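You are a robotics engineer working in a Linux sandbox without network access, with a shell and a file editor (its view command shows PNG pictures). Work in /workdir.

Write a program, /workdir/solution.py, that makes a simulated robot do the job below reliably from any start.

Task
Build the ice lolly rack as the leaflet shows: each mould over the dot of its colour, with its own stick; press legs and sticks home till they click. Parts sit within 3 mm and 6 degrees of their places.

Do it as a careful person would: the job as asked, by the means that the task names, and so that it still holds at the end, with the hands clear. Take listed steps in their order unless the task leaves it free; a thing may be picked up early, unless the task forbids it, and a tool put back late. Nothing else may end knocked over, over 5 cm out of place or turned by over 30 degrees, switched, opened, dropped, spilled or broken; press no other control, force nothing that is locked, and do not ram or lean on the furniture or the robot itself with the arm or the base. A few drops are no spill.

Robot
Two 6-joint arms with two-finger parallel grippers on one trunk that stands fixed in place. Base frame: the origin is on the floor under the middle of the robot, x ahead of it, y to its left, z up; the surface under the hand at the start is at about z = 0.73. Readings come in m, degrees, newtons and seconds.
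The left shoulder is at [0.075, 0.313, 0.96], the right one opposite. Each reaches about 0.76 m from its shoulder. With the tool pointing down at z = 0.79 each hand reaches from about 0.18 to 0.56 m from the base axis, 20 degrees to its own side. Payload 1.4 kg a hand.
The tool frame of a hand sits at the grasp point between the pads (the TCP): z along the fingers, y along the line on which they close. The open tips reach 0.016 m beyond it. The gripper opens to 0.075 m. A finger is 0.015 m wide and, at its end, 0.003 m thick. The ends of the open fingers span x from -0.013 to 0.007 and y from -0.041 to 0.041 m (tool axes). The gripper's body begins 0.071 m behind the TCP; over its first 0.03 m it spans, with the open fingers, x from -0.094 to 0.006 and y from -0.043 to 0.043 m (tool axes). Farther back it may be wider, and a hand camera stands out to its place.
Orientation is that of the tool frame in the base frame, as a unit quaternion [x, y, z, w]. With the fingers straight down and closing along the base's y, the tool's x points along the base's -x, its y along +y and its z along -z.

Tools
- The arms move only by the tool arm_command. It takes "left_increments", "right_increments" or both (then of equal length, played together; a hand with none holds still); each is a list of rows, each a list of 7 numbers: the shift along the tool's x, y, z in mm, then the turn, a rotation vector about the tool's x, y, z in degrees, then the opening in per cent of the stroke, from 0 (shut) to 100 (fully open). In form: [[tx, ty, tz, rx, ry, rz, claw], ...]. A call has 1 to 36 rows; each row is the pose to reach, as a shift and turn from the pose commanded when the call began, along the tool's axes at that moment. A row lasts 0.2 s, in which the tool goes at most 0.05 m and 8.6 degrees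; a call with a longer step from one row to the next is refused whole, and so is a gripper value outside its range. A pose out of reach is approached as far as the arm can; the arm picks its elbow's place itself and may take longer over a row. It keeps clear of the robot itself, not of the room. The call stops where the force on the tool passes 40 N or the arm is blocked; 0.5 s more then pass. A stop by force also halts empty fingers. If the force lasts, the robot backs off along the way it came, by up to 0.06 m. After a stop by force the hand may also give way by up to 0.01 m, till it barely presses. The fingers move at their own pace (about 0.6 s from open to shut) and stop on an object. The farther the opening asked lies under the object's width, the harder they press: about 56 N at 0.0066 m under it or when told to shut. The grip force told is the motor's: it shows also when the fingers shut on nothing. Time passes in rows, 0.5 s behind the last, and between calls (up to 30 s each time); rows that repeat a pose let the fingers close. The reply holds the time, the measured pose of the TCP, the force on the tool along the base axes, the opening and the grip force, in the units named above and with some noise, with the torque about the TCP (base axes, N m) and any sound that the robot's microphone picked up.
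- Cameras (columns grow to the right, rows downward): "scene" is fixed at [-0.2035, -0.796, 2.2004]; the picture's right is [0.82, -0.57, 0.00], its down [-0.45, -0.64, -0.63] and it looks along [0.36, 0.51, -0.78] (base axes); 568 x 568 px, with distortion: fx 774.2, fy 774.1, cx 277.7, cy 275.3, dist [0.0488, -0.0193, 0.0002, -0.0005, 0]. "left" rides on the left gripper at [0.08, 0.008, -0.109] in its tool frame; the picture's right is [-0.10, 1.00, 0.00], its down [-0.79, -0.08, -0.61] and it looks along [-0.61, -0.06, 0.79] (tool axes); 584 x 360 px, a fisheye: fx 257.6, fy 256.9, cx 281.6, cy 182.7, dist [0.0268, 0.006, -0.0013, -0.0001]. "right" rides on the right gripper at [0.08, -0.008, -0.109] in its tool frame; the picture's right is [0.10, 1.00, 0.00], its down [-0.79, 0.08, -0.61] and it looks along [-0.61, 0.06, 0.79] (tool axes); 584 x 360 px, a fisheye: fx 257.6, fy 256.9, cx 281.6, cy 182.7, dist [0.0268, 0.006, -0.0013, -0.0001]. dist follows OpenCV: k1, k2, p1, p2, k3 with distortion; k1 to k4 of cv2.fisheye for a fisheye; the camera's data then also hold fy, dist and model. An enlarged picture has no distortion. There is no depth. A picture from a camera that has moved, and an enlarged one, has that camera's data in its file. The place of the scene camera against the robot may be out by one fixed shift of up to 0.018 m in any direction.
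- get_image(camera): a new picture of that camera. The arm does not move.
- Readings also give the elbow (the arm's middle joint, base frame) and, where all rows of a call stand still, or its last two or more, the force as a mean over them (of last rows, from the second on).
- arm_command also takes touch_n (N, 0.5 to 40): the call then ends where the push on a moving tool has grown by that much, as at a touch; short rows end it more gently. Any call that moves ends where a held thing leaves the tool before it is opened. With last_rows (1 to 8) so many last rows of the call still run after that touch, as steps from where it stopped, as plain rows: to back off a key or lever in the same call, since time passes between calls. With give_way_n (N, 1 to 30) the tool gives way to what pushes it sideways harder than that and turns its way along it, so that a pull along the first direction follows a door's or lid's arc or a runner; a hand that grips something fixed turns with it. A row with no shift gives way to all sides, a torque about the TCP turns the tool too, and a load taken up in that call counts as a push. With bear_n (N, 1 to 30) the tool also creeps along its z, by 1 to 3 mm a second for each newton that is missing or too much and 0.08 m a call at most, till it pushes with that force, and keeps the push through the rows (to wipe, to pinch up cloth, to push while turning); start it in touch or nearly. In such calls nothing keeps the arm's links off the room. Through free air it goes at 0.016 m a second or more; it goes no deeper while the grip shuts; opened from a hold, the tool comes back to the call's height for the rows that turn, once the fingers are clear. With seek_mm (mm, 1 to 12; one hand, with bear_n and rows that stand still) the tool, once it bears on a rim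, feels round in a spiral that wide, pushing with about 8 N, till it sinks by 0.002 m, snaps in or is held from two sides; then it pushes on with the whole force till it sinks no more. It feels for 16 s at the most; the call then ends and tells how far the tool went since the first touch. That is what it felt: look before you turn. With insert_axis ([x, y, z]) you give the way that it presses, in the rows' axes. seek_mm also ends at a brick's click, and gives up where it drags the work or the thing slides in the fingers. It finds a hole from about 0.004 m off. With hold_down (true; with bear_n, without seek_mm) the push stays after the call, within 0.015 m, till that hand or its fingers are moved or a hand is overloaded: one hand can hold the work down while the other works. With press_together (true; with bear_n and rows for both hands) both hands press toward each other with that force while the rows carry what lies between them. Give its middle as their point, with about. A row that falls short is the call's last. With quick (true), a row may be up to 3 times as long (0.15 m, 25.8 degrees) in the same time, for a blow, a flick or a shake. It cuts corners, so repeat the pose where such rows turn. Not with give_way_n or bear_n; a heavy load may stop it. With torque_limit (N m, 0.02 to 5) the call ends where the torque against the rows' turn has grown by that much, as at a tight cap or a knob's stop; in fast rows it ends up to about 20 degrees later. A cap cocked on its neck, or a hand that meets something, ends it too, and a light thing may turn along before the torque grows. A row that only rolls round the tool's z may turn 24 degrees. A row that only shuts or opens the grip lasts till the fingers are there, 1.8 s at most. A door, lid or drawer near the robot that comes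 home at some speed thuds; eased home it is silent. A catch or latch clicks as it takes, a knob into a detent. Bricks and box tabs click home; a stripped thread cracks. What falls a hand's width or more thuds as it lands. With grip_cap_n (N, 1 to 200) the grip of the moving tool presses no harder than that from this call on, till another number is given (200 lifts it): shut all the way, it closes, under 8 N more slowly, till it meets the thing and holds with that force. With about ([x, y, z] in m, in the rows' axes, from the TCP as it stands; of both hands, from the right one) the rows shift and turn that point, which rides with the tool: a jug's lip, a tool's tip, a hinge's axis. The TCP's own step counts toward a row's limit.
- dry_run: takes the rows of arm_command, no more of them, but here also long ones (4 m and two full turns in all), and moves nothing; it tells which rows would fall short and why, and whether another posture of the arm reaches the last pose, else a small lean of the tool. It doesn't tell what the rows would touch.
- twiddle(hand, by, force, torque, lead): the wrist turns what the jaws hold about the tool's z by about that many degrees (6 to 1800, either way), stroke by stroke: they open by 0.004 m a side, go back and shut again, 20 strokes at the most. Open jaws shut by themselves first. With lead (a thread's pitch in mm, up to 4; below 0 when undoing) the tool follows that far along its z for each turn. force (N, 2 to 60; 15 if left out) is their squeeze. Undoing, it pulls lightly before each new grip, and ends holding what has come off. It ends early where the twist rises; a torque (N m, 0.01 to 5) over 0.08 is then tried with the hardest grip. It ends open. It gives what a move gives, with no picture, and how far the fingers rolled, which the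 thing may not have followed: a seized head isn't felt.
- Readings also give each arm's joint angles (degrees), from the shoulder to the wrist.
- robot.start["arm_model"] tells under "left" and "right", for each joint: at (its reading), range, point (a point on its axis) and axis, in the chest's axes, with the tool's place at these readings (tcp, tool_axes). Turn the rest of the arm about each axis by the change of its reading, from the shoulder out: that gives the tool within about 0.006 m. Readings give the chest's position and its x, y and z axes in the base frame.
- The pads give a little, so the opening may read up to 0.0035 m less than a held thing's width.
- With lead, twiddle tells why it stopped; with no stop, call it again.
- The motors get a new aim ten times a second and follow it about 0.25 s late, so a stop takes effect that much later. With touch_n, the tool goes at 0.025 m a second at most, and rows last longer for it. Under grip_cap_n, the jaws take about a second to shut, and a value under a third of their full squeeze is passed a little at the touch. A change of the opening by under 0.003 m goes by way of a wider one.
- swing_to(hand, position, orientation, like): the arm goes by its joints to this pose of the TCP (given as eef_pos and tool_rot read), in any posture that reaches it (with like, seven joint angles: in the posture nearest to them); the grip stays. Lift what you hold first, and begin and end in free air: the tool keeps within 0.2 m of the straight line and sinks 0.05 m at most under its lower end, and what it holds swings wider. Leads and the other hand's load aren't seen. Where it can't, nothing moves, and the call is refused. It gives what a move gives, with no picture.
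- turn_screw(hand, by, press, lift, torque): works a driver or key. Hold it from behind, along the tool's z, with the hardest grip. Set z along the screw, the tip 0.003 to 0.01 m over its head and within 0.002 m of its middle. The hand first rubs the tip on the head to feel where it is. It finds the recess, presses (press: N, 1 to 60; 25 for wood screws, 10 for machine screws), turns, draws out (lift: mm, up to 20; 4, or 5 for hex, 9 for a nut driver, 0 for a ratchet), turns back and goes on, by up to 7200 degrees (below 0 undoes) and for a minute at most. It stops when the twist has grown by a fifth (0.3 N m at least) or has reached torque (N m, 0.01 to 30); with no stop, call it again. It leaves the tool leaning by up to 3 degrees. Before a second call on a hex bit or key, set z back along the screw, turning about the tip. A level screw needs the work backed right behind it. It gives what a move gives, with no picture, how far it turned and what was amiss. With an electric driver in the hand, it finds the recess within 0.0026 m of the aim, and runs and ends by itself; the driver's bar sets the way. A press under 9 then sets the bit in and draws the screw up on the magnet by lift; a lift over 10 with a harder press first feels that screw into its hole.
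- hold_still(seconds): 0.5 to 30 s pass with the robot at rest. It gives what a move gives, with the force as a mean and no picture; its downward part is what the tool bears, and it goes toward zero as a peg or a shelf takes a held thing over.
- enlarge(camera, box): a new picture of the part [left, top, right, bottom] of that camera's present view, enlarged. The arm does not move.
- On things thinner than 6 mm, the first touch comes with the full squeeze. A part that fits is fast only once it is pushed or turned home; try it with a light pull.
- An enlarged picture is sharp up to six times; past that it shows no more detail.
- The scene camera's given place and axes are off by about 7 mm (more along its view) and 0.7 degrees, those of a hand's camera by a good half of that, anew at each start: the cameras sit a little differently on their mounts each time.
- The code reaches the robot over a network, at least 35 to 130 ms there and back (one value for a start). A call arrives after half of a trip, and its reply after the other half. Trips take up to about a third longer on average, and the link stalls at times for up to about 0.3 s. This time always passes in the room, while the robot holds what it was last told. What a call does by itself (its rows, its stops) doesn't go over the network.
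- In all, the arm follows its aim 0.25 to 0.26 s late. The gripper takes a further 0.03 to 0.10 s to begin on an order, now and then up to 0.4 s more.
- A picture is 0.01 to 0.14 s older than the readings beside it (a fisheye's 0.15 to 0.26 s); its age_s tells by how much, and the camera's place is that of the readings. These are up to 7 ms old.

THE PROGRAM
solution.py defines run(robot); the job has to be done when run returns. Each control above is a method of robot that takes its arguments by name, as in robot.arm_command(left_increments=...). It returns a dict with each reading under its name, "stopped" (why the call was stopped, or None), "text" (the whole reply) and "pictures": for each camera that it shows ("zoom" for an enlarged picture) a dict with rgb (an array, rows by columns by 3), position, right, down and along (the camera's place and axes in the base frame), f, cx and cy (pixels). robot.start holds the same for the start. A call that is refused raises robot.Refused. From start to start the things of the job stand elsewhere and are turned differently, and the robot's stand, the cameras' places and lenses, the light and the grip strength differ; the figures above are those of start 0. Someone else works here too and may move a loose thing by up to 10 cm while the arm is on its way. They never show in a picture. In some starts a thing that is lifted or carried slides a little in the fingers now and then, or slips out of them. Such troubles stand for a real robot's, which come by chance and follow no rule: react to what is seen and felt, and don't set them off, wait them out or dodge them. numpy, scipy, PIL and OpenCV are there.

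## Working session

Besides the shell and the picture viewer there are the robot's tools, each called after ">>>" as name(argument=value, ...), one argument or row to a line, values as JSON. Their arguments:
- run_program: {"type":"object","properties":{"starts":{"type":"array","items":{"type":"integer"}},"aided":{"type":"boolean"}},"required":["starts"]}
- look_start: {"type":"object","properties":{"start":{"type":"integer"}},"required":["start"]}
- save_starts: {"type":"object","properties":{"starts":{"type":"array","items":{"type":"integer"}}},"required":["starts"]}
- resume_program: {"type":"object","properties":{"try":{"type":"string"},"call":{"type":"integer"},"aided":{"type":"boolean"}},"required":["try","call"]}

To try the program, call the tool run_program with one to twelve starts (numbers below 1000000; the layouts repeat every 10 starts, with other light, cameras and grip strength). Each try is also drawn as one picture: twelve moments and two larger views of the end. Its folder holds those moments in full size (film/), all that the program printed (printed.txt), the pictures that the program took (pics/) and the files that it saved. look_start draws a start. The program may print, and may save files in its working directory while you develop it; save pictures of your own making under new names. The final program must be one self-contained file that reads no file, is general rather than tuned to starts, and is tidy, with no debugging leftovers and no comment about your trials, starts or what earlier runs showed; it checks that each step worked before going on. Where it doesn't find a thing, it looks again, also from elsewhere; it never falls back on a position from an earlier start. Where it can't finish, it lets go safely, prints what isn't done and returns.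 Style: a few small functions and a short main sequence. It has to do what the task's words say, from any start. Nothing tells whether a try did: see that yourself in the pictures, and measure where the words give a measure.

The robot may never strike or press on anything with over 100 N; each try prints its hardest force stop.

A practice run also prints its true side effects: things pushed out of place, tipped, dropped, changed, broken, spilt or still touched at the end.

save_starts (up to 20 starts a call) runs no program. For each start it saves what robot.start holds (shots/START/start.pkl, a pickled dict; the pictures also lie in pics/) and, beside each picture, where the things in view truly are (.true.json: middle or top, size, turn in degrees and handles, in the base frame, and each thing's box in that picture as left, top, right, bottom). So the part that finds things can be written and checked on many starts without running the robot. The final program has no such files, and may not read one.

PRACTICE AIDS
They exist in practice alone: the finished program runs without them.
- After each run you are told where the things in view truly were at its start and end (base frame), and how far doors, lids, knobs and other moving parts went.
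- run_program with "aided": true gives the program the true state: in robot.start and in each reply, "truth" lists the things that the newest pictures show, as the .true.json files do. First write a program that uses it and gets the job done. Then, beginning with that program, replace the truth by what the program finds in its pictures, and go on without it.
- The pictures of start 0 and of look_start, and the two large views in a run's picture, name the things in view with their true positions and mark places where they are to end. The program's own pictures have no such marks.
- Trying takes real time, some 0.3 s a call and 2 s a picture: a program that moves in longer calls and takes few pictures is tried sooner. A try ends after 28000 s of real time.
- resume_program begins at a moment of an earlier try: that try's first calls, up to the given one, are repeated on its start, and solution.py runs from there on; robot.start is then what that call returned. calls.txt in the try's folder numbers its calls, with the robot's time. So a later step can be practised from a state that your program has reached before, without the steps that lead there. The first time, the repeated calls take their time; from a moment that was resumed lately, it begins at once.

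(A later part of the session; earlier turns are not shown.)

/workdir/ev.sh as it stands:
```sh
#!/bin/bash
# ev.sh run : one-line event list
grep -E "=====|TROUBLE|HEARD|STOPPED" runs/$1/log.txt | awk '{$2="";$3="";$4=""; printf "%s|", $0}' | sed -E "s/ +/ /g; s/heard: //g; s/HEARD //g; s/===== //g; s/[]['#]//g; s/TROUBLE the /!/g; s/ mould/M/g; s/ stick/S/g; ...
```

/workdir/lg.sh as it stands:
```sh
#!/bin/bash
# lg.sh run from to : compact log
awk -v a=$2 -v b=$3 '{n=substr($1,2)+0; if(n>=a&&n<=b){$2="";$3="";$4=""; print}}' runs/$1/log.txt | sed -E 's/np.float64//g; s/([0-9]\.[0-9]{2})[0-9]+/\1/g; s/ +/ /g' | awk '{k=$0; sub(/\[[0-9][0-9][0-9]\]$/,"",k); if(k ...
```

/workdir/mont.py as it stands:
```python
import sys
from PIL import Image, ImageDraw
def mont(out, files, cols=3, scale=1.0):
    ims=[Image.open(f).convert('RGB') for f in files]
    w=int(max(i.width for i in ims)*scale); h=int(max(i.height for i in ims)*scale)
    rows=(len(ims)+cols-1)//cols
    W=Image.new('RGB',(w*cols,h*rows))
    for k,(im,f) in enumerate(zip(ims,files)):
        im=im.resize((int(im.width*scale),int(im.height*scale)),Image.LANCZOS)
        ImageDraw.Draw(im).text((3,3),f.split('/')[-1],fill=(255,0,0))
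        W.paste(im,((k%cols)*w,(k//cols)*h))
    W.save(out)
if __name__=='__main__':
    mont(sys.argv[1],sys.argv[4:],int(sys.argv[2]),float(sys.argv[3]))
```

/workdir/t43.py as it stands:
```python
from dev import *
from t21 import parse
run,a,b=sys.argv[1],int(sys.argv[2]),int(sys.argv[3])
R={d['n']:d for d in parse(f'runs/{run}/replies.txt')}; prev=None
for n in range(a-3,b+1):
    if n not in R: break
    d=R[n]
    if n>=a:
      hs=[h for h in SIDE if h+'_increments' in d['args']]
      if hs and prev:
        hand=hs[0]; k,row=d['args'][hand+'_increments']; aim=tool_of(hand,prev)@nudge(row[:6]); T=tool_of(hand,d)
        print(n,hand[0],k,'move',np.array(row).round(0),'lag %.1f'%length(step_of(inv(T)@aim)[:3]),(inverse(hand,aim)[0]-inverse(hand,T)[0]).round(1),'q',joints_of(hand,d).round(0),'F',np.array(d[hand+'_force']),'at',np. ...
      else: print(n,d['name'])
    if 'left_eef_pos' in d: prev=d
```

>>> run_program(
  starts=[70,71,72,73,74,75,76,77,78,79],
  aided=true,
)

```text
start 70: the program ran to its end; ended at 2051 s after 1187 calls; force stops 0; side effects: none; picture: runs/024_start70/film.png
truly, at the start (base frame, m): drip pan middle [0.37, -0.21, 0.752], turned -90.0 degrees; rack plate middle [0.33, 0.09, 0.756], turned -90.0 degrees; lolly mould middle [0.63, 0.425, 0.77], turned 12.0 degrees; lolly mould middle [0.45, 0.513, 0.781], turned 88.0 degrees; lolly mould middle [0.443, 0.341, 0.781], turned -97.0 degrees; lolly mould middle [0.49, 0.411, 0.781], turned -44.0 degrees; lolly mould middle [0.563, 0.191, 0.781], turned 98.0 degrees; lolly mould middle [0.502, 0.282, 0.781], turned 176.0 degrees; rack leg middle [0.375, 0.425, 0.791], turned -90.0 degrees; rack leg middle [0.375, 0.345, 0.791], turned -90.0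 degrees; lolly stick middle [0.471, -0.215, 0.758], turned 30.0 degrees; lolly stick middle [0.652, -0.138, 0.745], turned 97.0 degrees; lolly stick middle [0.458, -0.323, 0.753], turned 142.0 degrees; lolly stick middle [0.441, -0.285, 0.754], turned 48.0 degrees; lolly stick middle [0.577, -0.026, 0.758], turned -159.0 degrees; lolly stick middle [0.284, -0.15, 0.76], turned 26.0 degrees
truly, at the end (base frame, m): drip pan middle [0.453, 0.093, 0.758], turned -91.0 degrees; rack plate middle [0.455, 0.091, 0.833], turned -91.0 degrees; lolly mould middle [0.455, 0.19, 0.812], turned -90.0 degrees; lolly mould middle [0.455, 0.15, 0.812], turned 89.0 degrees; lolly mould middle [0.456, 0.11, 0.812], turned -91.0 degrees; lolly mould middle [0.454, 0.07, 0.812], turned -91.0 degrees; lolly mould middle [0.453, 0.03, 0.812], turned 89.0 degrees; lolly mould middle [0.453, -0.01, 0.812], turned 89.0 degrees; rack leg middle [0.453, -0.045, 0.796], turned 89.0 degrees; rack leg middle [0.456, 0.229, 0.796], turned -91.0 degrees; lolly stick middle [0.455, 0.19, 0.842], turned 91.0 degrees; lolly stick middle [0.454, 0.15, 0.843], turned 90.0 degrees; lolly stick middle [0.456, 0.11, 0.843], turned -90.0 degrees; lolly stick middle [0.453, 0.069, 0.842], turned 89.0 degrees; lolly stick middle [0.453, 0.03, 0.842], turned 90.0 degrees; lolly stick middle [0.453, -0.01, 0.842], turned 91.0 degrees
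neither hand can get at the orange stick.
All parts are in place.

start 71: the program ran to its end; ended at 2475 s after 1453 calls; force stops 0; side effects: none; picture: runs/024_start71/film.png
truly, at the start (base frame, m): drip pan middle [0.404, -0.433, 0.752], turned -110.0 degrees; rack plate middle [0.38, -0.06, 0.756], turned -90.0 degrees; lolly mould middle [0.337, 0.254, 0.781], turned -26.0 degrees; lolly mould middle [0.521, 0.132, 0.781], turned -67.0 degrees; lolly mould middle [0.701, 0.274, 0.77], turned -3.0 degrees; lolly mould middle [0.392, 0.361, 0.781], turned -41.0 degrees; lolly mould middle [0.714, 0.323, 0.743], turned -33.0 degrees; lolly mould middle [0.537, 0.35, 0.781], turned 156.0 degrees; rack leg middle [0.425, 0.275, 0.791], turned -90.0 degrees; rack leg middle [0.425, 0.195, 0.791], turned -90.0 degrees; lolly stick middle [0.615, -0.033, 0.758], turned 176.0 degrees; lolly stick middle [0.683, -0.466, 0.742], turned -172.0 degrees; lolly stick middle [0.603, -0.118, 0.758], turned -98.0 degrees; lolly stick middle [0.473, -0.253, 0.758], turned -164.0 degrees; lolly stick middle [0.678, -0.656, 0.747], turned 146.0 degrees; lolly stick middle [0.568, -0.255, 0.758], turned 158.0 degrees
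truly, at the end (base frame, m): drip pan middle [0.505, -0.06, 0.758], turned -90.0 degrees; rack plate middle [0.506, -0.061, 0.833], turned -90.0 degrees; lolly mould middle [0.506, 0.038, 0.812], turned -90.0 degrees; lolly mould middle [0.505, -0.002, 0.812], turned -90.0 degrees; lolly mould middle [0.506, -0.042, 0.812], turned -90.0 degrees; lolly mould middle [0.506, -0.082, 0.812], turned -90.0 degrees; lolly mould middle [0.507, -0.122, 0.812], turned -90.0 degrees; lolly mould middle [0.506, -0.161, 0.812], turned 90.0 degrees; rack leg middle [0.505, 0.077, 0.796], turned -90.0 degrees; rack leg middle [0.505, -0.197, 0.796], turned -90.0 degrees; lolly stick middle [0.507, 0.038, 0.842], turned 89.0 degrees; lolly stick middle [0.504, -0.002, 0.842], turned -90.0 degrees; lolly stick middle [0.507, -0.042, 0.842], turned 89.0 degrees; lolly stick middle [0.505, -0.082, 0.842], turned 90.0 degrees; lolly stick middle [0.506, -0.121, 0.843], turned -90.0 degrees; lolly stick middle [0.505, -0.161, 0.842], turned 91.0 degrees
neither hand can get at the blue mould.
neither hand can get at the orange stick.
the fingers have missed the blue stick.
no finger reaches the spot to press on.
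the blue stick has slid in the fingers.
no finger reaches the spot to press on.
the fingers have missed the orange stick.
neither hand can get at the orange stick.
the fingers have missed the orange stick.
the fingers have missed the orange stick.
All parts are in place.

start 72: the program ran to its end; ended at 2113 s after 1242 calls; force stops 0; side effects: none; picture: runs/024_start72/film.png
truly, at the start (base frame, m): drip pan middle [0.394, -0.444, 0.752], turned 100.0 degrees; rack plate middle [0.33, -0.06, 0.756], turned -90.0 degrees; lolly mould middle [0.482, 0.267, 0.781], turned 18.0 degrees; lolly mould middle [0.299, 0.149, 0.781], turned -180.0 degrees; lolly mould middle [0.633, 0.218, 0.77], turned 75.0 degrees; lolly mould middle [0.549, 0.04, 0.781], turned -29.0 degrees; lolly mould middle [0.473, 0.336, 0.781], turned 179.0 degrees; lolly mould middle [0.366, 0.351, 0.781], turned 161.0 degrees; rack leg middle [0.375, 0.275, 0.791], turned -90.0 degrees; rack leg middle [0.375, 0.195, 0.791], turned -90.0 degrees; lolly stick middle [0.482, -0.427, 0.758], turned -54.0 degrees; lolly stick middle [0.477, -0.259, 0.758], turned 18.0 degrees; lolly stick middle [0.606, -0.489, 0.747], turned 108.0 degrees; lolly stick middle [0.647, -0.316, 0.746], turned -85.0 degrees; lolly stick middle [0.369, -0.206, 0.758], turned 139.0 degrees; lolly stick middle [0.602, -0.411, 0.76], turned -175.0 degrees
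truly, at the end (base frame, m): drip pan middle [0.454, -0.06, 0.758], turned 90.0 degrees; rack plate middle [0.455, -0.058, 0.833], turned -90.0 degrees; lolly mould middle [0.455, 0.041, 0.812], turned 90.0 degrees; lolly mould middle [0.454, 0.001, 0.812], turned 90.0 degrees; lolly mould middle [0.455, -0.038, 0.812], turned 91.0 degrees; lolly mould middle [0.456, -0.079, 0.812], turned -90.0 degrees; lolly mould middle [0.455, -0.118, 0.812], turned 90.0 degrees; lolly mould middle [0.454, -0.158, 0.812], turned 89.0 degrees; rack leg middle [0.454, 0.078, 0.796], turned -90.0 degrees; rack leg middle [0.454, -0.196, 0.796], turned -90.0 degrees; lolly stick middle [0.455, 0.041, 0.842], turned -90.0 degrees; lolly stick middle [0.455, 0.001, 0.842], turned -90.0 degrees; lolly stick middle [0.454, -0.038, 0.842], turned -90.0 degrees; lolly stick middle [0.456, -0.079, 0.842], turned 90.0 degrees; lolly stick middle [0.456, -0.118, 0.842], turned 90.0 degrees; lolly stick middle [0.453, -0.158, 0.842], turned 89.0 degrees
All parts are in place.

start 73: the program ran to its end; ended at 2733 s after 1638 calls; force stops 2, the hardest at 40 N; side effects: none; picture: runs/024_start73/film.png
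truly, at the start (base frame, m): drip pan middle [0.305, -0.334, 0.752], turned 85.0 degrees; rack plate middle [0.33, 0.04, 0.756], turned -90.0 degrees; lolly mould middle [0.614, 0.493, 0.775], turned -7.0 degrees; lolly mould middle [0.503, 0.413, 0.754], turned -96.0 degrees; lolly mould middle [0.599, 0.299, 0.782], turned 13.0 degrees; lolly mould middle [0.393, 0.435, 0.781], turned -53.0 degrees; lolly mould middle [0.55, 0.019, 0.781], turned -70.0 degrees; lolly mould middle [0.46, 0.329, 0.781], turned 137.0 degrees; rack leg middle [0.375, 0.375, 0.791], turned -90.0 degrees; rack leg middle [0.375, 0.295, 0.791], turned -90.0 degrees; lolly stick middle [0.483, -0.285, 0.758], turned -166.0 degrees; lolly stick middle [0.398, -0.144, 0.758], turned -156.0 degrees; lolly stick middle [0.471, -0.436, 0.756], turned -172.0 degrees; lolly stick middle [0.536, -0.088, 0.758], turned 50.0 degrees; lolly stick middle [0.468, -0.169, 0.758], turned -161.0 degrees; lolly stick middle [0.477, -0.357, 0.758], turned 35.0 degrees
truly, at the end (base frame, m): drip pan middle [0.434, 0.04, 0.758], turned -88.0 degrees; rack plate middle [0.434, 0.041, 0.833], turned -87.0 degrees; lolly mould middle [0.43, 0.142, 0.812], turned -89.0 degrees; lolly mould middle [0.494, 0.424, 0.754], turned -54.0 degrees; lolly mould middle [0.435, 0.061, 0.812], turned -87.0 degrees; lolly mould middle [0.436, 0.021, 0.812], turned -87.0 degrees; lolly mould middle [0.436, -0.018, 0.812], turned -87.0 degrees; lolly mould middle [0.44, -0.058, 0.812], turned 92.0 degrees; rack leg middle [0.427, 0.178, 0.796], turned -87.0 degrees; rack leg middle [0.441, -0.096, 0.796], turned 93.0 degrees; lolly stick middle [0.43, 0.142, 0.842], turned 93.0 degrees; lolly stick middle [0.385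, -0.146, 0.758], turned -154.0 degrees; lolly stick middle [0.434, 0.061, 0.842], turned 94.0 degrees; lolly stick middle [0.437, 0.021, 0.842], turned 92.0 degrees; lolly stick middle [0.437, -0.017, 0.842], turned -87.0 degrees; lolly stick middle [0.44, -0.058, 0.843], turned 93.0 degrees
neither hand can get at the orange mould.
the fingers have missed the orange mould.
the orange mould is caught on something.
the orange mould is caught on something.
the left hand is caught on something.
the left arm was stopped: stopped in row 3 (left hand): the force on the tool passed its limit at 40 N (the readings are from after the stop); the commanded pose is now the measured one.
the left arm was stopped: stopped in row 6 (left hand): the force on the tool passed its limit at 40 N (the readings are from after the stop); the commanded pose is now the measured one.
the fingers have missed the orange mould.
the fingers have missed the orange mould.
the fingers have missed the orange mould.
the fingers have missed the orange mould.
the fingers have missed the orange mould.
the red mould is no longer where it was.
the fingers have missed the orange mould.
Not in place: orange mould, orange stick.

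start 74: the program ran to its end; ended at 2231 s after 1347 calls; force stops 2, the hardest at 40 N; side effects: none; picture: runs/024_start74/film.png
truly, at the start (base frame, m): drip pan middle [0.42, -0.31, 0.752], turned -90.0 degrees; rack plate middle [0.38, -0.01, 0.756], turned -90.0 degrees; lolly mould middle [0.7, 0.415, 0.77], turned 130.0 degrees; lolly mould middle [0.5, 0.441, 0.776], turned 4.0 degrees; lolly mould middle [0.692, 0.266, 0.77], turned 143.0 degrees; lolly mould middle [0.411, 0.413, 0.781], turned 69.0 degrees; lolly mould middle [0.558, 0.4, 0.782], turned 22.0 degrees; lolly mould middle [0.597, 0.006, 0.781], turned -141.0 degrees; rack leg middle [0.425, 0.325, 0.791], turned -90.0 degrees; rack leg middle [0.425, 0.245, 0.791], turned -90.0 degrees; lolly stick middle [0.499, -0.332, 0.758], turned 146.0 degrees; lolly stick middle [0.601, -0.063, 0.758], turned -154.0 degrees; lolly stick middle [0.516, -0.233, 0.758], turned -18.0 degrees; lolly stick middle [0.684, -0.417, 0.747], turned 94.0 degrees; lolly stick middle [0.594, -0.124, 0.758], turned -151.0 degrees; lolly stick middle [0.521, -0.405, 0.758], turned -150.0 degrees
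truly, at the end (base frame, m): drip pan middle [0.502, -0.01, 0.758], turned -91.0 degrees; rack plate middle [0.503, -0.012, 0.833], turned -91.0 degrees; lolly mould middle [0.504, 0.088, 0.812], turned 89.0 degrees; lolly mould middle [0.504, 0.048, 0.812], turned -91.0 degrees; lolly mould middle [0.504, 0.009, 0.812], turned 89.0 degrees; lolly mould middle [0.504, -0.033, 0.812], turned 89.0 degrees; lolly mould middle [0.501, -0.071, 0.812], turned 89.0 degrees; lolly mould middle [0.5, -0.111, 0.812], turned -91.0 degrees; rack leg middle [0.501, -0.148, 0.796], turned 89.0 degrees; rack leg middle [0.505, 0.125, 0.796], turned -91.0 degrees; lolly stick middle [0.505, 0.088, 0.842], turned 89.0 degrees; lolly stick middle [0.505, 0.048, 0.842], turned -92.0 degrees; lolly stick middle [0.503, 0.009, 0.842], turned 89.0 degrees; lolly stick middle [0.504, -0.033, 0.842], turned -91.0 degrees; lolly stick middle [0.5, -0.071, 0.842], turned -91.0 degrees; lolly stick middle [0.5, -0.111, 0.843], turned -92.0 degrees
the leg is caught on something.
the leg has slid in the fingers.
All parts are in place.

start 75: the program ran to its end; ended at 1930 s after 1141 calls; force stops 0; side effects: none; picture: runs/024_start75/film.png
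truly, at the start (base frame, m): drip pan middle [0.461, -0.433, 0.752], turned -85.0 degrees; rack plate middle [0.33, -0.01, 0.756], turned -90.0 degrees; lolly mould middle [0.46, 0.188, 0.781], turned -69.0 degrees; lolly mould middle [0.358, 0.29, 0.781], turned -91.0 degrees; lolly mould middle [0.449, 0.315, 0.781], turned -54.0 degrees; lolly mould middle [0.425, 0.438, 0.777], turned -152.0 degrees; lolly mould middle [0.645, 0.298, 0.77], turned 58.0 degrees; lolly mould middle [0.495, 0.384, 0.781], turned 16.0 degrees; rack leg middle [0.375, 0.325, 0.791], turned -90.0 degrees; rack leg middle [0.375, 0.245, 0.791], turned -90.0 degrees; lolly stick middle [0.294, -0.236, 0.758], turned -90.0 degrees; lolly stick middle [0.401, -0.188, 0.758], turned -78.0 degrees; lolly stick middle [0.634, -0.294, 0.742], turned -178.0 degrees; lolly stick middle [0.594, -0.36, 0.758], turned 5.0 degrees; lolly stick middle [0.379, -0.254, 0.758], turned 158.0 degrees; lolly stick middle [0.542, -0.013, 0.753], turned 180.0 degrees
truly, at the end (base frame, m): drip pan middle [0.454, -0.012, 0.758], turned 90.0 degrees; rack plate middle [0.455, -0.01, 0.833], turned -90.0 degrees; lolly mould middle [0.454, 0.089, 0.812], turned -90.0 degrees; lolly mould middle [0.455, 0.049, 0.812], turned -90.0 degrees; lolly mould middle [0.455, 0.01, 0.812], turned -90.0 degrees; lolly mould middle [0.454, -0.03, 0.812], turned 90.0 degrees; lolly mould middle [0.455, -0.07, 0.812], turned 90.0 degrees; lolly mould middle [0.454, -0.111, 0.812], turned -90.0 degrees; rack leg middle [0.454, 0.127, 0.796], turned 91.0 degrees; rack leg middle [0.455, -0.147, 0.796], turned -89.0 degrees; lolly stick middle [0.453, 0.089, 0.842], turned -90.0 degrees; lolly stick middle [0.454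, 0.049, 0.842], turned 90.0 degrees; lolly stick middle [0.454, 0.01, 0.842], turned 90.0 degrees; lolly stick middle [0.453, -0.03, 0.842], turned -90.0 degrees; lolly stick middle [0.455, -0.07, 0.842], turned 91.0 degrees; lolly stick middle [0.454, -0.112, 0.843], turned 91.0 degrees
All parts are in place.

start 76: the program ran to its end; ended at 2043 s after 1205 calls; force stops 0; side effects: none; picture: runs/024_start76/film.png
truly, at the start (base frame, m): drip pan middle [0.32, -0.31, 0.752], turned -90.0 degrees; rack plate middle [0.28, -0.01, 0.756], turned -90.0 degrees; lolly mould middle [0.475, 0.437, 0.77], turned -88.0 degrees; lolly mould middle [0.285, 0.406, 0.781], turned 61.0 degrees; lolly mould middle [0.41, 0.242, 0.781], turned -37.0 degrees; lolly mould middle [0.589, 0.425, 0.77], turned 67.0 degrees; lolly mould middle [0.609, 0.239, 0.743], turned 174.0 degrees; lolly mould middle [0.513, -0.031, 0.781], turned -105.0 degrees; rack leg middle [0.325, 0.325, 0.791], turned -90.0 degrees; rack leg middle [0.325, 0.245, 0.791], turned -90.0 degrees; lolly stick middle [0.481, -0.507, 0.747], turned -124.0 degrees; lolly stick middle [0.441, -0.287, 0.758], turned 99.0 degrees; lolly stick middle [0.252, -0.359, 0.758], turned 96.0 degrees; lolly stick middle [0.545, -0.374, 0.758], turned -28.0 degrees; lolly stick middle [0.417, -0.206, 0.757], turned -129.0 degrees; lolly stick middle [0.433, -0.368, 0.758], turned 29.0 degrees
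truly, at the end (base frame, m): drip pan middle [0.404, -0.009, 0.758], turned -90.0 degrees; rack plate middle [0.404, -0.01, 0.833], turned -90.0 degrees; lolly mould middle [0.404, 0.091, 0.812], turned -90.0 degrees; lolly mould middle [0.405, 0.05, 0.812], turned 90.0 degrees; lolly mould middle [0.405, 0.01, 0.812], turned -90.0 degrees; lolly mould middle [0.404, -0.029, 0.812], turned 90.0 degrees; lolly mould middle [0.403, -0.069, 0.812], turned -90.0 degrees; lolly mould middle [0.404, -0.111, 0.812], turned -91.0 degrees; rack leg middle [0.404, 0.127, 0.796], turned -90.0 degrees; rack leg middle [0.404, -0.147, 0.796], turned -90.0 degrees; lolly stick middle [0.404, 0.09, 0.842], turned 90.0 degrees; lolly stick middle [0.406, 0.05, 0.842], turned -90.0 degrees; lolly stick middle [0.405, 0.01, 0.843], turned -90.0 degrees; lolly stick middle [0.404, -0.029, 0.842], turned -90.0 degrees; lolly stick middle [0.402, -0.069, 0.842], turned -91.0 degrees; lolly stick middle [0.404, -0.111, 0.842], turned 90.0 degrees
All parts are in place.

start 77: the program ran to its end; ended at 2231 s after 1263 calls; force stops 0; side effects: none; picture: runs/024_start77/film.png
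truly, at the start (base frame, m): drip pan middle [0.376, -0.415, 0.752], turned 85.0 degrees; rack plate middle [0.28, -0.01, 0.756], turned -90.0 degrees; lolly mould middle [0.299, 0.206, 0.781], turned 94.0 degrees; lolly mould middle [0.584, 0.318, 0.77], turned 89.0 degrees; lolly mould middle [0.525, -0.129, 0.781], turned 139.0 degrees; lolly mould middle [0.25, 0.317, 0.781], turned 132.0 degrees; lolly mould middle [0.392, 0.39, 0.781], turned 38.0 degrees; lolly mould middle [0.511, 0.014, 0.781], turned 26.0 degrees; rack leg middle [0.325, 0.325, 0.791], turned -90.0 degrees; rack leg middle [0.325, 0.245, 0.791], turned -90.0 degrees; lolly stick middle [0.556, -0.507, 0.747], turned 50.0 degrees; lolly stick middle [0.297, -0.284, 0.758], turned 174.0 degrees; lolly stick middle [0.25, -0.364, 0.758], turned 92.0 degrees; lolly stick middle [0.399, -0.247, 0.758], turned -141.0 degrees; lolly stick middle [0.459, -0.265, 0.758], turned 59.0 degrees; lolly stick middle [0.569, -0.394, 0.752], turned 179.0 degrees
truly, at the end (base frame, m): drip pan middle [0.404, -0.008, 0.758], turned -90.0 degrees; rack plate middle [0.405, -0.01, 0.833], turned -90.0 degrees; lolly mould middle [0.406, 0.09, 0.812], turned 90.0 degrees; lolly mould middle [0.405, 0.05, 0.812], turned 90.0 degrees; lolly mould middle [0.404, 0.009, 0.812], turned 90.0 degrees; lolly mould middle [0.405, -0.03, 0.812], turned 89.0 degrees; lolly mould middle [0.404, -0.07, 0.812], turned 90.0 degrees; lolly mould middle [0.405, -0.11, 0.812], turned 89.0 degrees; rack leg middle [0.404, -0.147, 0.796], turned 90.0 degrees; rack leg middle [0.405, 0.127, 0.796], turned 90.0 degrees; lolly stick middle [0.407, 0.09, 0.843], turned -90.0 degrees; lolly stick middle [0.405, 0.05, 0.843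], turned -91.0 degrees; lolly stick middle [0.404, 0.009, 0.843], turned -91.0 degrees; lolly stick middle [0.405, -0.03, 0.842], turned -89.0 degrees; lolly stick middle [0.404, -0.07, 0.842], turned 91.0 degrees; lolly stick middle [0.405, -0.11, 0.842], turned -89.0 degrees
the purple stick has left the hand.
All parts are in place.

start 78: the program ran to its end; ended at 2445 s after 1373 calls; force stops 0; side effects: none; picture: runs/024_start78/film.png
truly, at the start (base frame, m): drip pan middle [0.423, -0.466, 0.752], turned -70.0 degrees; rack plate middle [0.38, -0.06, 0.756], turned -90.0 degrees; lolly mould middle [0.68, 0.236, 0.77], turned -38.0 degrees; lolly mould middle [0.74, 0.398, 0.743], turned 14.0 degrees; lolly mould middle [0.38, 0.139, 0.781], turned -120.0 degrees; lolly mould middle [0.466, 0.336, 0.781], turned -112.0 degrees; lolly mould middle [0.532, 0.256, 0.781], turned 1.0 degrees; lolly mould middle [0.605, 0.326, 0.784], turned -146.0 degrees; rack leg middle [0.425, 0.275, 0.791], turned -90.0 degrees; rack leg middle [0.425, 0.195, 0.791], turned -90.0 degrees; lolly stick middle [0.591, -0.016, 0.758], turned 45.0 degrees; lolly stick middle [0.546, -0.539, 0.747], turned -66.0 degrees; lolly stick middle [0.348, -0.221, 0.759], turned 28.0 degrees; lolly stick middle [0.535, -0.389, 0.758], turned 168.0 degrees; lolly stick middle [0.624, -0.059, 0.758], turned -85.0 degrees; lolly stick middle [0.548, -0.473, 0.75], turned 90.0 degrees
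truly, at the end (base frame, m): drip pan middle [0.501, -0.059, 0.758], turned -89.0 degrees; rack plate middle [0.501, -0.059, 0.833], turned -89.0 degrees; lolly mould middle [0.501, 0.04, 0.812], turned -89.0 degrees; lolly mould middle [0.502, 0.0, 0.812], turned -89.0 degrees; lolly mould middle [0.501, -0.04, 0.812], turned -89.0 degrees; lolly mould middle [0.501, -0.08, 0.812], turned -89.0 degrees; lolly mould middle [0.501, -0.118, 0.812], turned 91.0 degrees; lolly mould middle [0.503, -0.16, 0.812], turned 91.0 degrees; rack leg middle [0.499, 0.078, 0.796], turned -89.0 degrees; rack leg middle [0.503, -0.196, 0.796], turned -89.0 degrees; lolly stick middle [0.501, 0.04, 0.842], turned 89.0 degrees; lolly stick middle [0.502, 0.0, 0.842], turned 91.0 degrees; lolly stick middle [0.501, -0.04, 0.842], turned 90.0 degrees; lolly stick middle [0.501, -0.08, 0.842], turned 91.0 degrees; lolly stick middle [0.501, -0.119, 0.842], turned 91.0 degrees; lolly stick middle [0.503, -0.16, 0.842], turned 93.0 degrees
neither hand can get at the orange mould.
neither hand can get at the orange mould.
neither hand can get at the orange mould.
the fingers have missed the blue stick.
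All parts are in place.

start 79: the program ran to its end; ended at 2759 s after 1543 calls; force stops 0; side effects: lolly leg1 is still touched; picture: runs/024_start79/film.png
truly, at the start (base frame, m): drip pan middle [0.237, -0.392, 0.752], turned -90.0 degrees; rack plate middle [0.23, -0.06, 0.756], turned -90.0 degrees; lolly mould middle [0.401, 0.353, 0.781], turned 35.0 degrees; lolly mould middle [0.389, 0.191, 0.781], turned 46.0 degrees; lolly mould middle [0.502, 0.365, 0.782], turned 48.0 degrees; lolly mould middle [0.311, 0.131, 0.781], turned 169.0 degrees; lolly mould middle [0.526, 0.199, 0.77], turned -159.0 degrees; lolly mould middle [0.326, 0.354, 0.781], turned 147.0 degrees; rack leg middle [0.275, 0.275, 0.791], turned -90.0 degrees; rack leg middle [0.275, 0.195, 0.791], turned -90.0 degrees; lolly stick middle [0.445, 0.0, 0.758], turned 49.0 degrees; lolly stick middle [0.54, -0.41, 0.743], turned 150.0 degrees; lolly stick middle [0.451, -0.175, 0.758], turned 147.0 degrees; lolly stick middle [0.446, -0.383, 0.758], turned -9.0 degrees; lolly stick middle [0.302, -0.276, 0.758], turned -63.0 degrees; lolly stick middle [0.363, -0.449, 0.758], turned -33.0 degrees
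truly, at the end (base frame, m): drip pan middle [0.311, -0.043, 0.764], turned 93.0 degrees; rack plate middle [0.227, -0.061, 0.756], turned -88.0 degrees; lolly mould middle [0.401, 0.353, 0.781], turned 35.0 degrees; lolly mould middle [0.392, 0.145, 0.754], turned 91.0 degrees; lolly mould middle [0.501, 0.367, 0.781], turned 47.0 degrees; lolly mould middle [0.285, 0.213, 0.763], turned -88.0 degrees; lolly mould middle [0.526, 0.199, 0.77], turned -159.0 degrees; lolly mould middle [0.326, 0.354, 0.781], turned 147.0 degrees; rack leg middle [0.22, -0.306, 0.745], turned 113.0 degrees; rack leg middle [0.317, -0.181, 0.836], turned 93.0 degrees; lolly stick middle [0.445, 0.0, 0.758], turned 49.0 degrees; lolly stick middle [0.54, -0.41, 0.743], turned 150.0 degrees; lolly stick middle [0.451, -0.175, 0.758], turned 147.0 degrees; lolly stick middle [0.446, -0.383, 0.758], turned -9.0 degrees; lolly stick middle [0.302, -0.276, 0.758], turned -63.0 degrees; lolly stick middle [0.363, -0.449, 0.758], turned -33.0 degrees
the base is no longer where it was.
the base is no longer where it was.
the base is no longer where it was.
the base is no longer where it was.
the base is no longer where it was.
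the base is no longer where it was.
the base is no longer where it was.
the base is no longer where it was.
the base is no longer where it was.
the base is no longer where it was.
the base is no longer where it was.
the base is no longer where it was.
the base is no longer where it was.
the base is no longer where it was.
the base is no longer where it was.
the leg does not sit in its place.
the leg is not to be seen.
the fingers have missed the leg.
the base is no longer where it was.
the base is no longer where it was.
the base is no longer where it was.
the base is no longer where it was.
the base is no longer where it was.
CRASH
```

```bash
cd /workdir; ./ev.sh 024_start79 1500; ./lg.sh 024_start79 140 260 140
```

```text
145 pan|220 leg|261 !base is no longer where it was|265 leg 1|286 !base is no longer where it was|289 leg 2|360 !base is no longer where it was|374 leg|424 !base is no longer where it was|424 leg 1|460 !base is no longer where it was|460 leg 2|484 !base is no longer where it was|495 leg 3|531 !base is no longer where it was|535 leg 4|550 !base is no longer where it was|554 leg 5|671 !base is no longer where it was|681 leg 3|755 !base is no longer where it was|757 leg 4|779 !base is no longer where it was|779 leg 5|802 !base is no longer where it was|811 leg 6|902 !base is no longer where it was|902 leg 7|933 !base is no longer where it was|933 leg 8|957 !base is no longer where it was|967 leg 6|1013 +|1016 -|1058 !leg nosit|1058 leg 9|1160 !leg is not to be seen|1160 leg 7|1261 +|1262 -|1291 !fingers have missed the leg|1293 leg 8|1359 !base is no longer where it was|1369 leg 10|1418 !base is no longer where it was|1418 leg 11|1441 !base is no longer where it was|1449 leg 9|1501 !base is no longer where it was|1503 leg 10|1526 !base is no longer where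 it was|1526 leg 11|

#145 [('base', 1.0), ('pan', 0.72), ('leg', 0.65), ('leg', 0.83), ('plate', 0.99), ('red mould', 0.83), ('orange mould', 0.85), ('yellow mou
#145 ===== pan 0
#151 inspect 0.90 [-0. 0.02 -0.09 0.59 -0.49 -0.53] [001]
#151 try right 1.58 [ 1. 1. 8.17 20.79 170.51 10.24 -0.96]
#155 pre-grasp 0.97 [ 0.14 -1.19 -1.58 -1.87 -1.06 0.06] [002]
#158 gripped [ 0.76 0.38 -0.04 -0.16 -0.03 0.08] 0.05 0.05
#160 own right 0.21 pass None
#164 watch 0.97 5.22 [ 0.33 0.17 -2.51 -0.47 0.54 0.13] 0.05 [003]
#168 watch 0.90 1.15 [ 0.82 -1.15 -4.24 -4.5 1.02 -0.76] 0.05 [004]
#168 onto 0.93 [-0.38 0.24 0.18 0.03 -0.01 -0.07] [-0.55 0.22 0.14 -0.68] [005]
#168 in hand [-0.49 -1.08 -4.81 -4.57 1.1 -0.75]
#173 over [-2.9 -3.5 16.5] h18.6 [-1.1 5. 0. ] [-0.3, -0.3, -0.3] m0
#174 low [-2.6 -3.3 11. ] h13.0 [-1. 4.9 -0.1] [-0.5, -1.0, -0.5] m0
#175 feel [-3.5 -3.5] [-2.3 -3.7 9.9] h11.9 [-1. 4.7 -0. ] [-1.1, -0.6, -0.2] m0
#176 feel [-3.5 -3.5] [-2.5 -3.6 9.9] h12.0 [-1. 4.7 -0.1] [-0.8, -1.1, 0.7] m0
#177 feel [0. 0.] [1. 2.7 8.1] h8.8 [-0.3 4.8 -0.1] [-2.2, -2.7, -0.3] m0
#178 feel [0. 0.] [-1.9 -1.1 4.7] h7.0 [-1.1 5.4 0.1] [0.2, -0.1, 0.1] m0
#179 feel [0. 0.] [1.1 2.1 3.2] h4.2 [-0.5 4.9 0.1] [-0.5, 0.1, 0.4] m0
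#180 upright [1.6 2.5 1.3] h1.5 [0.1 0.6 0.3] [1.2, 2.2, -0.2] m0
#181 relaxed [1.8 2.2 1.3] h1.4 [0.1 0.5 0.2] [0.3, -0.2, -0.2] m0
#189 onto 0.16 [11.54 2.57 0.92 -0. -0. 0.2 ] [ 0.01 0.06 -0.15 0.4 ] [007]
#189 sits pan 0.63 [-2.47 -0.17 15.25 -0.58 3.33 -0.3 ] inf [009]
#201 onto 0.02 [-2.66 4.04 -0.25 0. 0. 0.39] [-0.26 -0.23 -0.11 -0.27 -0.29 0.34] [011]
#201 sits pan 0.27 [-5.37 4.62 11.73 -1.06 1.22 2.33] inf [014]
#211 find rack 0.56 [017]
#220 onto 0.32 [ 1.37 2.23 -1.74 0.02 0. -0.16] [-0.13 0.88 -0.1 0.79 -2.59 -0.99] [018]
#220 sits pan 0.81 [-1.19 -0.67 0.88 0.02 3.51 -0.14] 1.91 [021]
#220 ===== leg 0
#228 inspect 0.92 [-1.08 0.17 2.49 0.24 0.33 -0.41] [024]
#228 try left 0.54 [ 1. 0. 0.34 28.1 175.61 0.75 4.99]
#233 pre-grasp 0.93 [ 0.61 1.17 -0.13 -0.47 -0.04 0.14] [025]
#236 gripped [ 0.45 -0.87 0.06 0.01 0.22 0.1 ] 0.05 0.05
#238 own left 0.00 pass None
#242 watch 0.88 1.58 [ 0.2 -0.03 -0.49 -0.85 -0.19 -5.1 ] 0.05 [026]
#246 watch 0.85 1.09 [ 0.94 -0.22 -1.38 -0.67 -0.59 -5.09] 0.05 [027]
#246 onto 0.38 [-2.18 8.16 -5.5 0. 0. -0.14] [ 0.48 -0.04 0.02 -0.84] [028]
#252 onto 0.35 [-1.98 7.41 -5.96 0. 0. -0.03] [ 0.2 0.07 1.5 -1.94 -2.2 0.19 -1.85 1.3 ] [030]
```

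View /workdir/runs/024_start79/film.png

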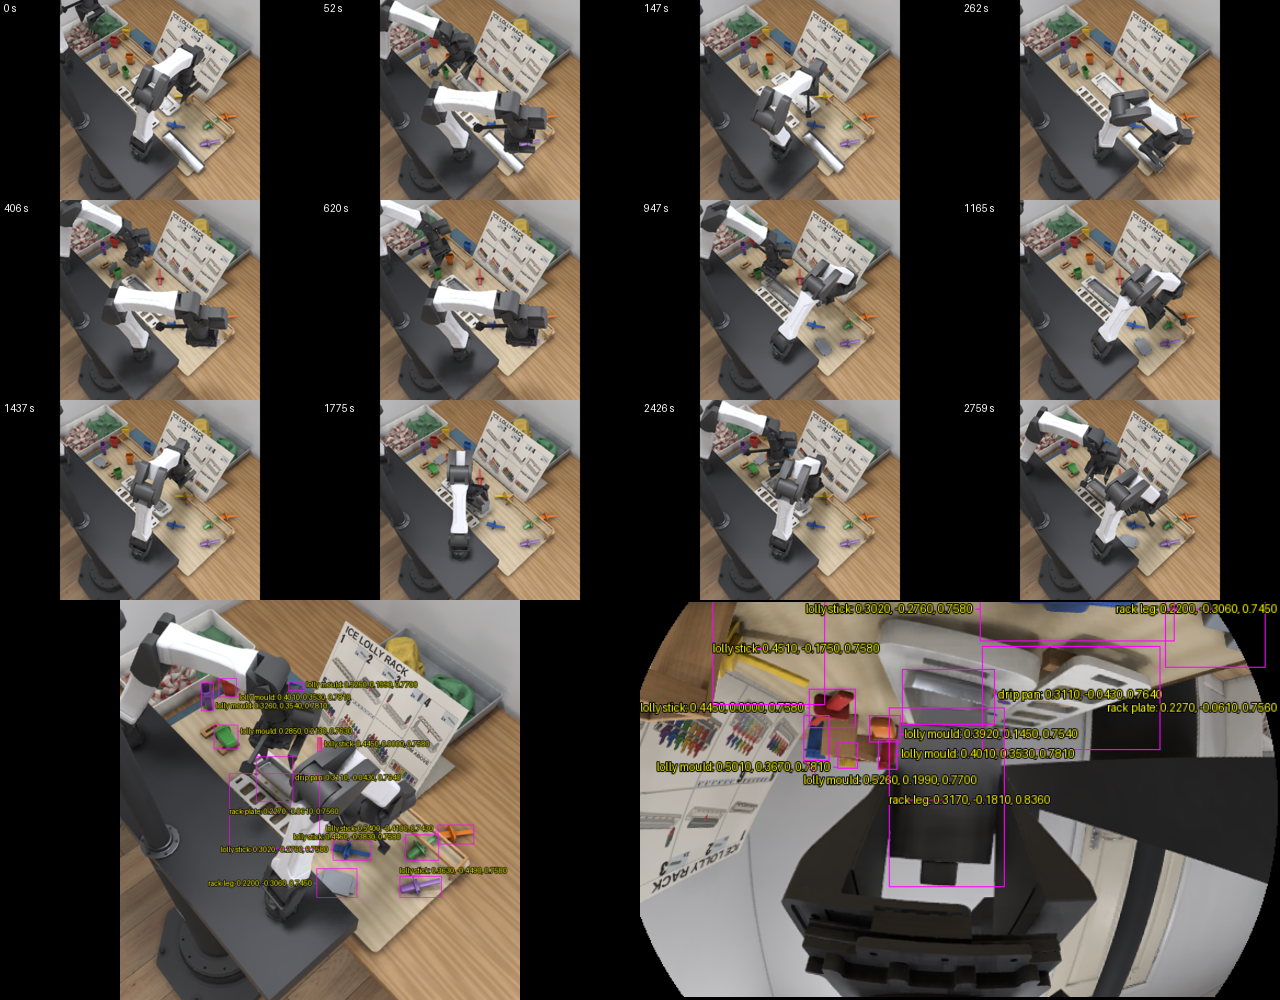

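```bash
cd /workdir; export OMP_NUM_THREADS=1; python3 t43.py 024_start79 179 187 | cut -c1-190; r=runs/024_start79; python3 mont.py v/a.png 4 0.55 $r/n005.jpg $r/n006.jpg $r/n007.jpg $r/n011.jpg $r/n014.jpg $r/n017.jpg $r/n018.jpg $r/n028.jpg; head -c 600 $r/truth.jsonl
```

```text
179 r 4 move [-9. -6.  2.  1. -2.  0.  0.] lag 6.6 [ 0.1 -0.  -0.  -1.5 -0.1 -0.1] q [ 47.  47.  88.  49.   6. -39.] F [-0.5  0.1  0.4] at [ 0.35 -0.06  0.78] 
180 r 7 move [ 1.  6.  1.  4. -1.  1.  0.] lag 5.0 [ 0.3 -0.3  0.7  0.3 -0.   0.5] q [ 48.  44.  93.  44.   9. -37.] F [ 1.2  2.2 -0.2] at [ 0.35 -0.06  0.78] 
181 r 6 move [ 0. -3. -2. -0.  0. -0.  0.] lag 3.4 [-0.2  0.1 -0.9  0.9 -0.2 -0.6] q [ 48.  44.  93.  44.   9. -37.] F [ 0.3 -0.2 -0.2] at [ 0.35 -0.06  0.78] 
182 r 3 move [ 0.  0.  0. -0. -0. -0. 85.] lag 4.0 [ 0.2 -0.   0.3  0.3 -0.5  0.1] q [ 48.  44.  93.  43.   9. -38.] F [1.5 1.7 0.6] at [ 0.35 -0.06  0.78] 
183 r 6 move [ -1.  -6. -38.   1.  -0.   0.  85.] lag 14.9 [ 0.2 -1.3 -1.   0.8  1.3  0.3] q [ 49.  42.  91.  49.   9. -37.] F [-0.1 -0.7 -5.4] at [ 0.35 -0.05  0.8 ] 
184 r 3 move [ -2.  -3. -10.   1.  -0.   0.  85.] lag 2.1 [-0.1 -0.4  0.4 -0.4  0.3 -0.1] q [ 49.  41.  90.  50.   9. -37.] F [ 0.1 -0.6 -5.2] at [ 0.35 -0.05  0.81] 
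185 r 5 move [  5.  -5. -31.   0.  -0.   0.  85.] lag 1.5 [-0.1  0.  -0.1  0.2  0.2 -0.3] q [ 49.  38.  88.  55.   9. -37.] F [ 0.2  0.8 -6.3] at [ 0.35 -0.05  0.84] 
186 hold_still
187 enlarge
[4, [{"name": "drip pan", "centre": [0.237, -0.392, 0.752], "size": [0.24, 0.056, 0.023], "yaw": -90.0, "tilt": 0, "foot_top_z": [0.741, 0.764]}, {"name": "rack plate", "centre": [0.23, -0.06, 0.756], "size": [0.298, 0.056, 0.006], "yaw": -90.0, "tilt": 0, "foot_top_z": [0.753, 0.759]}, {"name": "lolly mould", "centre": [0.401, 0.353, 0.781], "size": [0.03, 0.048, 0.08], "yaw": 35.0, "tilt": 0, "foot_top_z": [0.741, 0.821]}, {"name": "lolly mould", "centre": [0.389, 0.191, 0.781], "size": [0.03, 0.048, 0.08], "yaw": 46.0, "tilt": 0, "foot_top_z": [0.741, 0.821]}, {"name": "lolly mould", "centr
```

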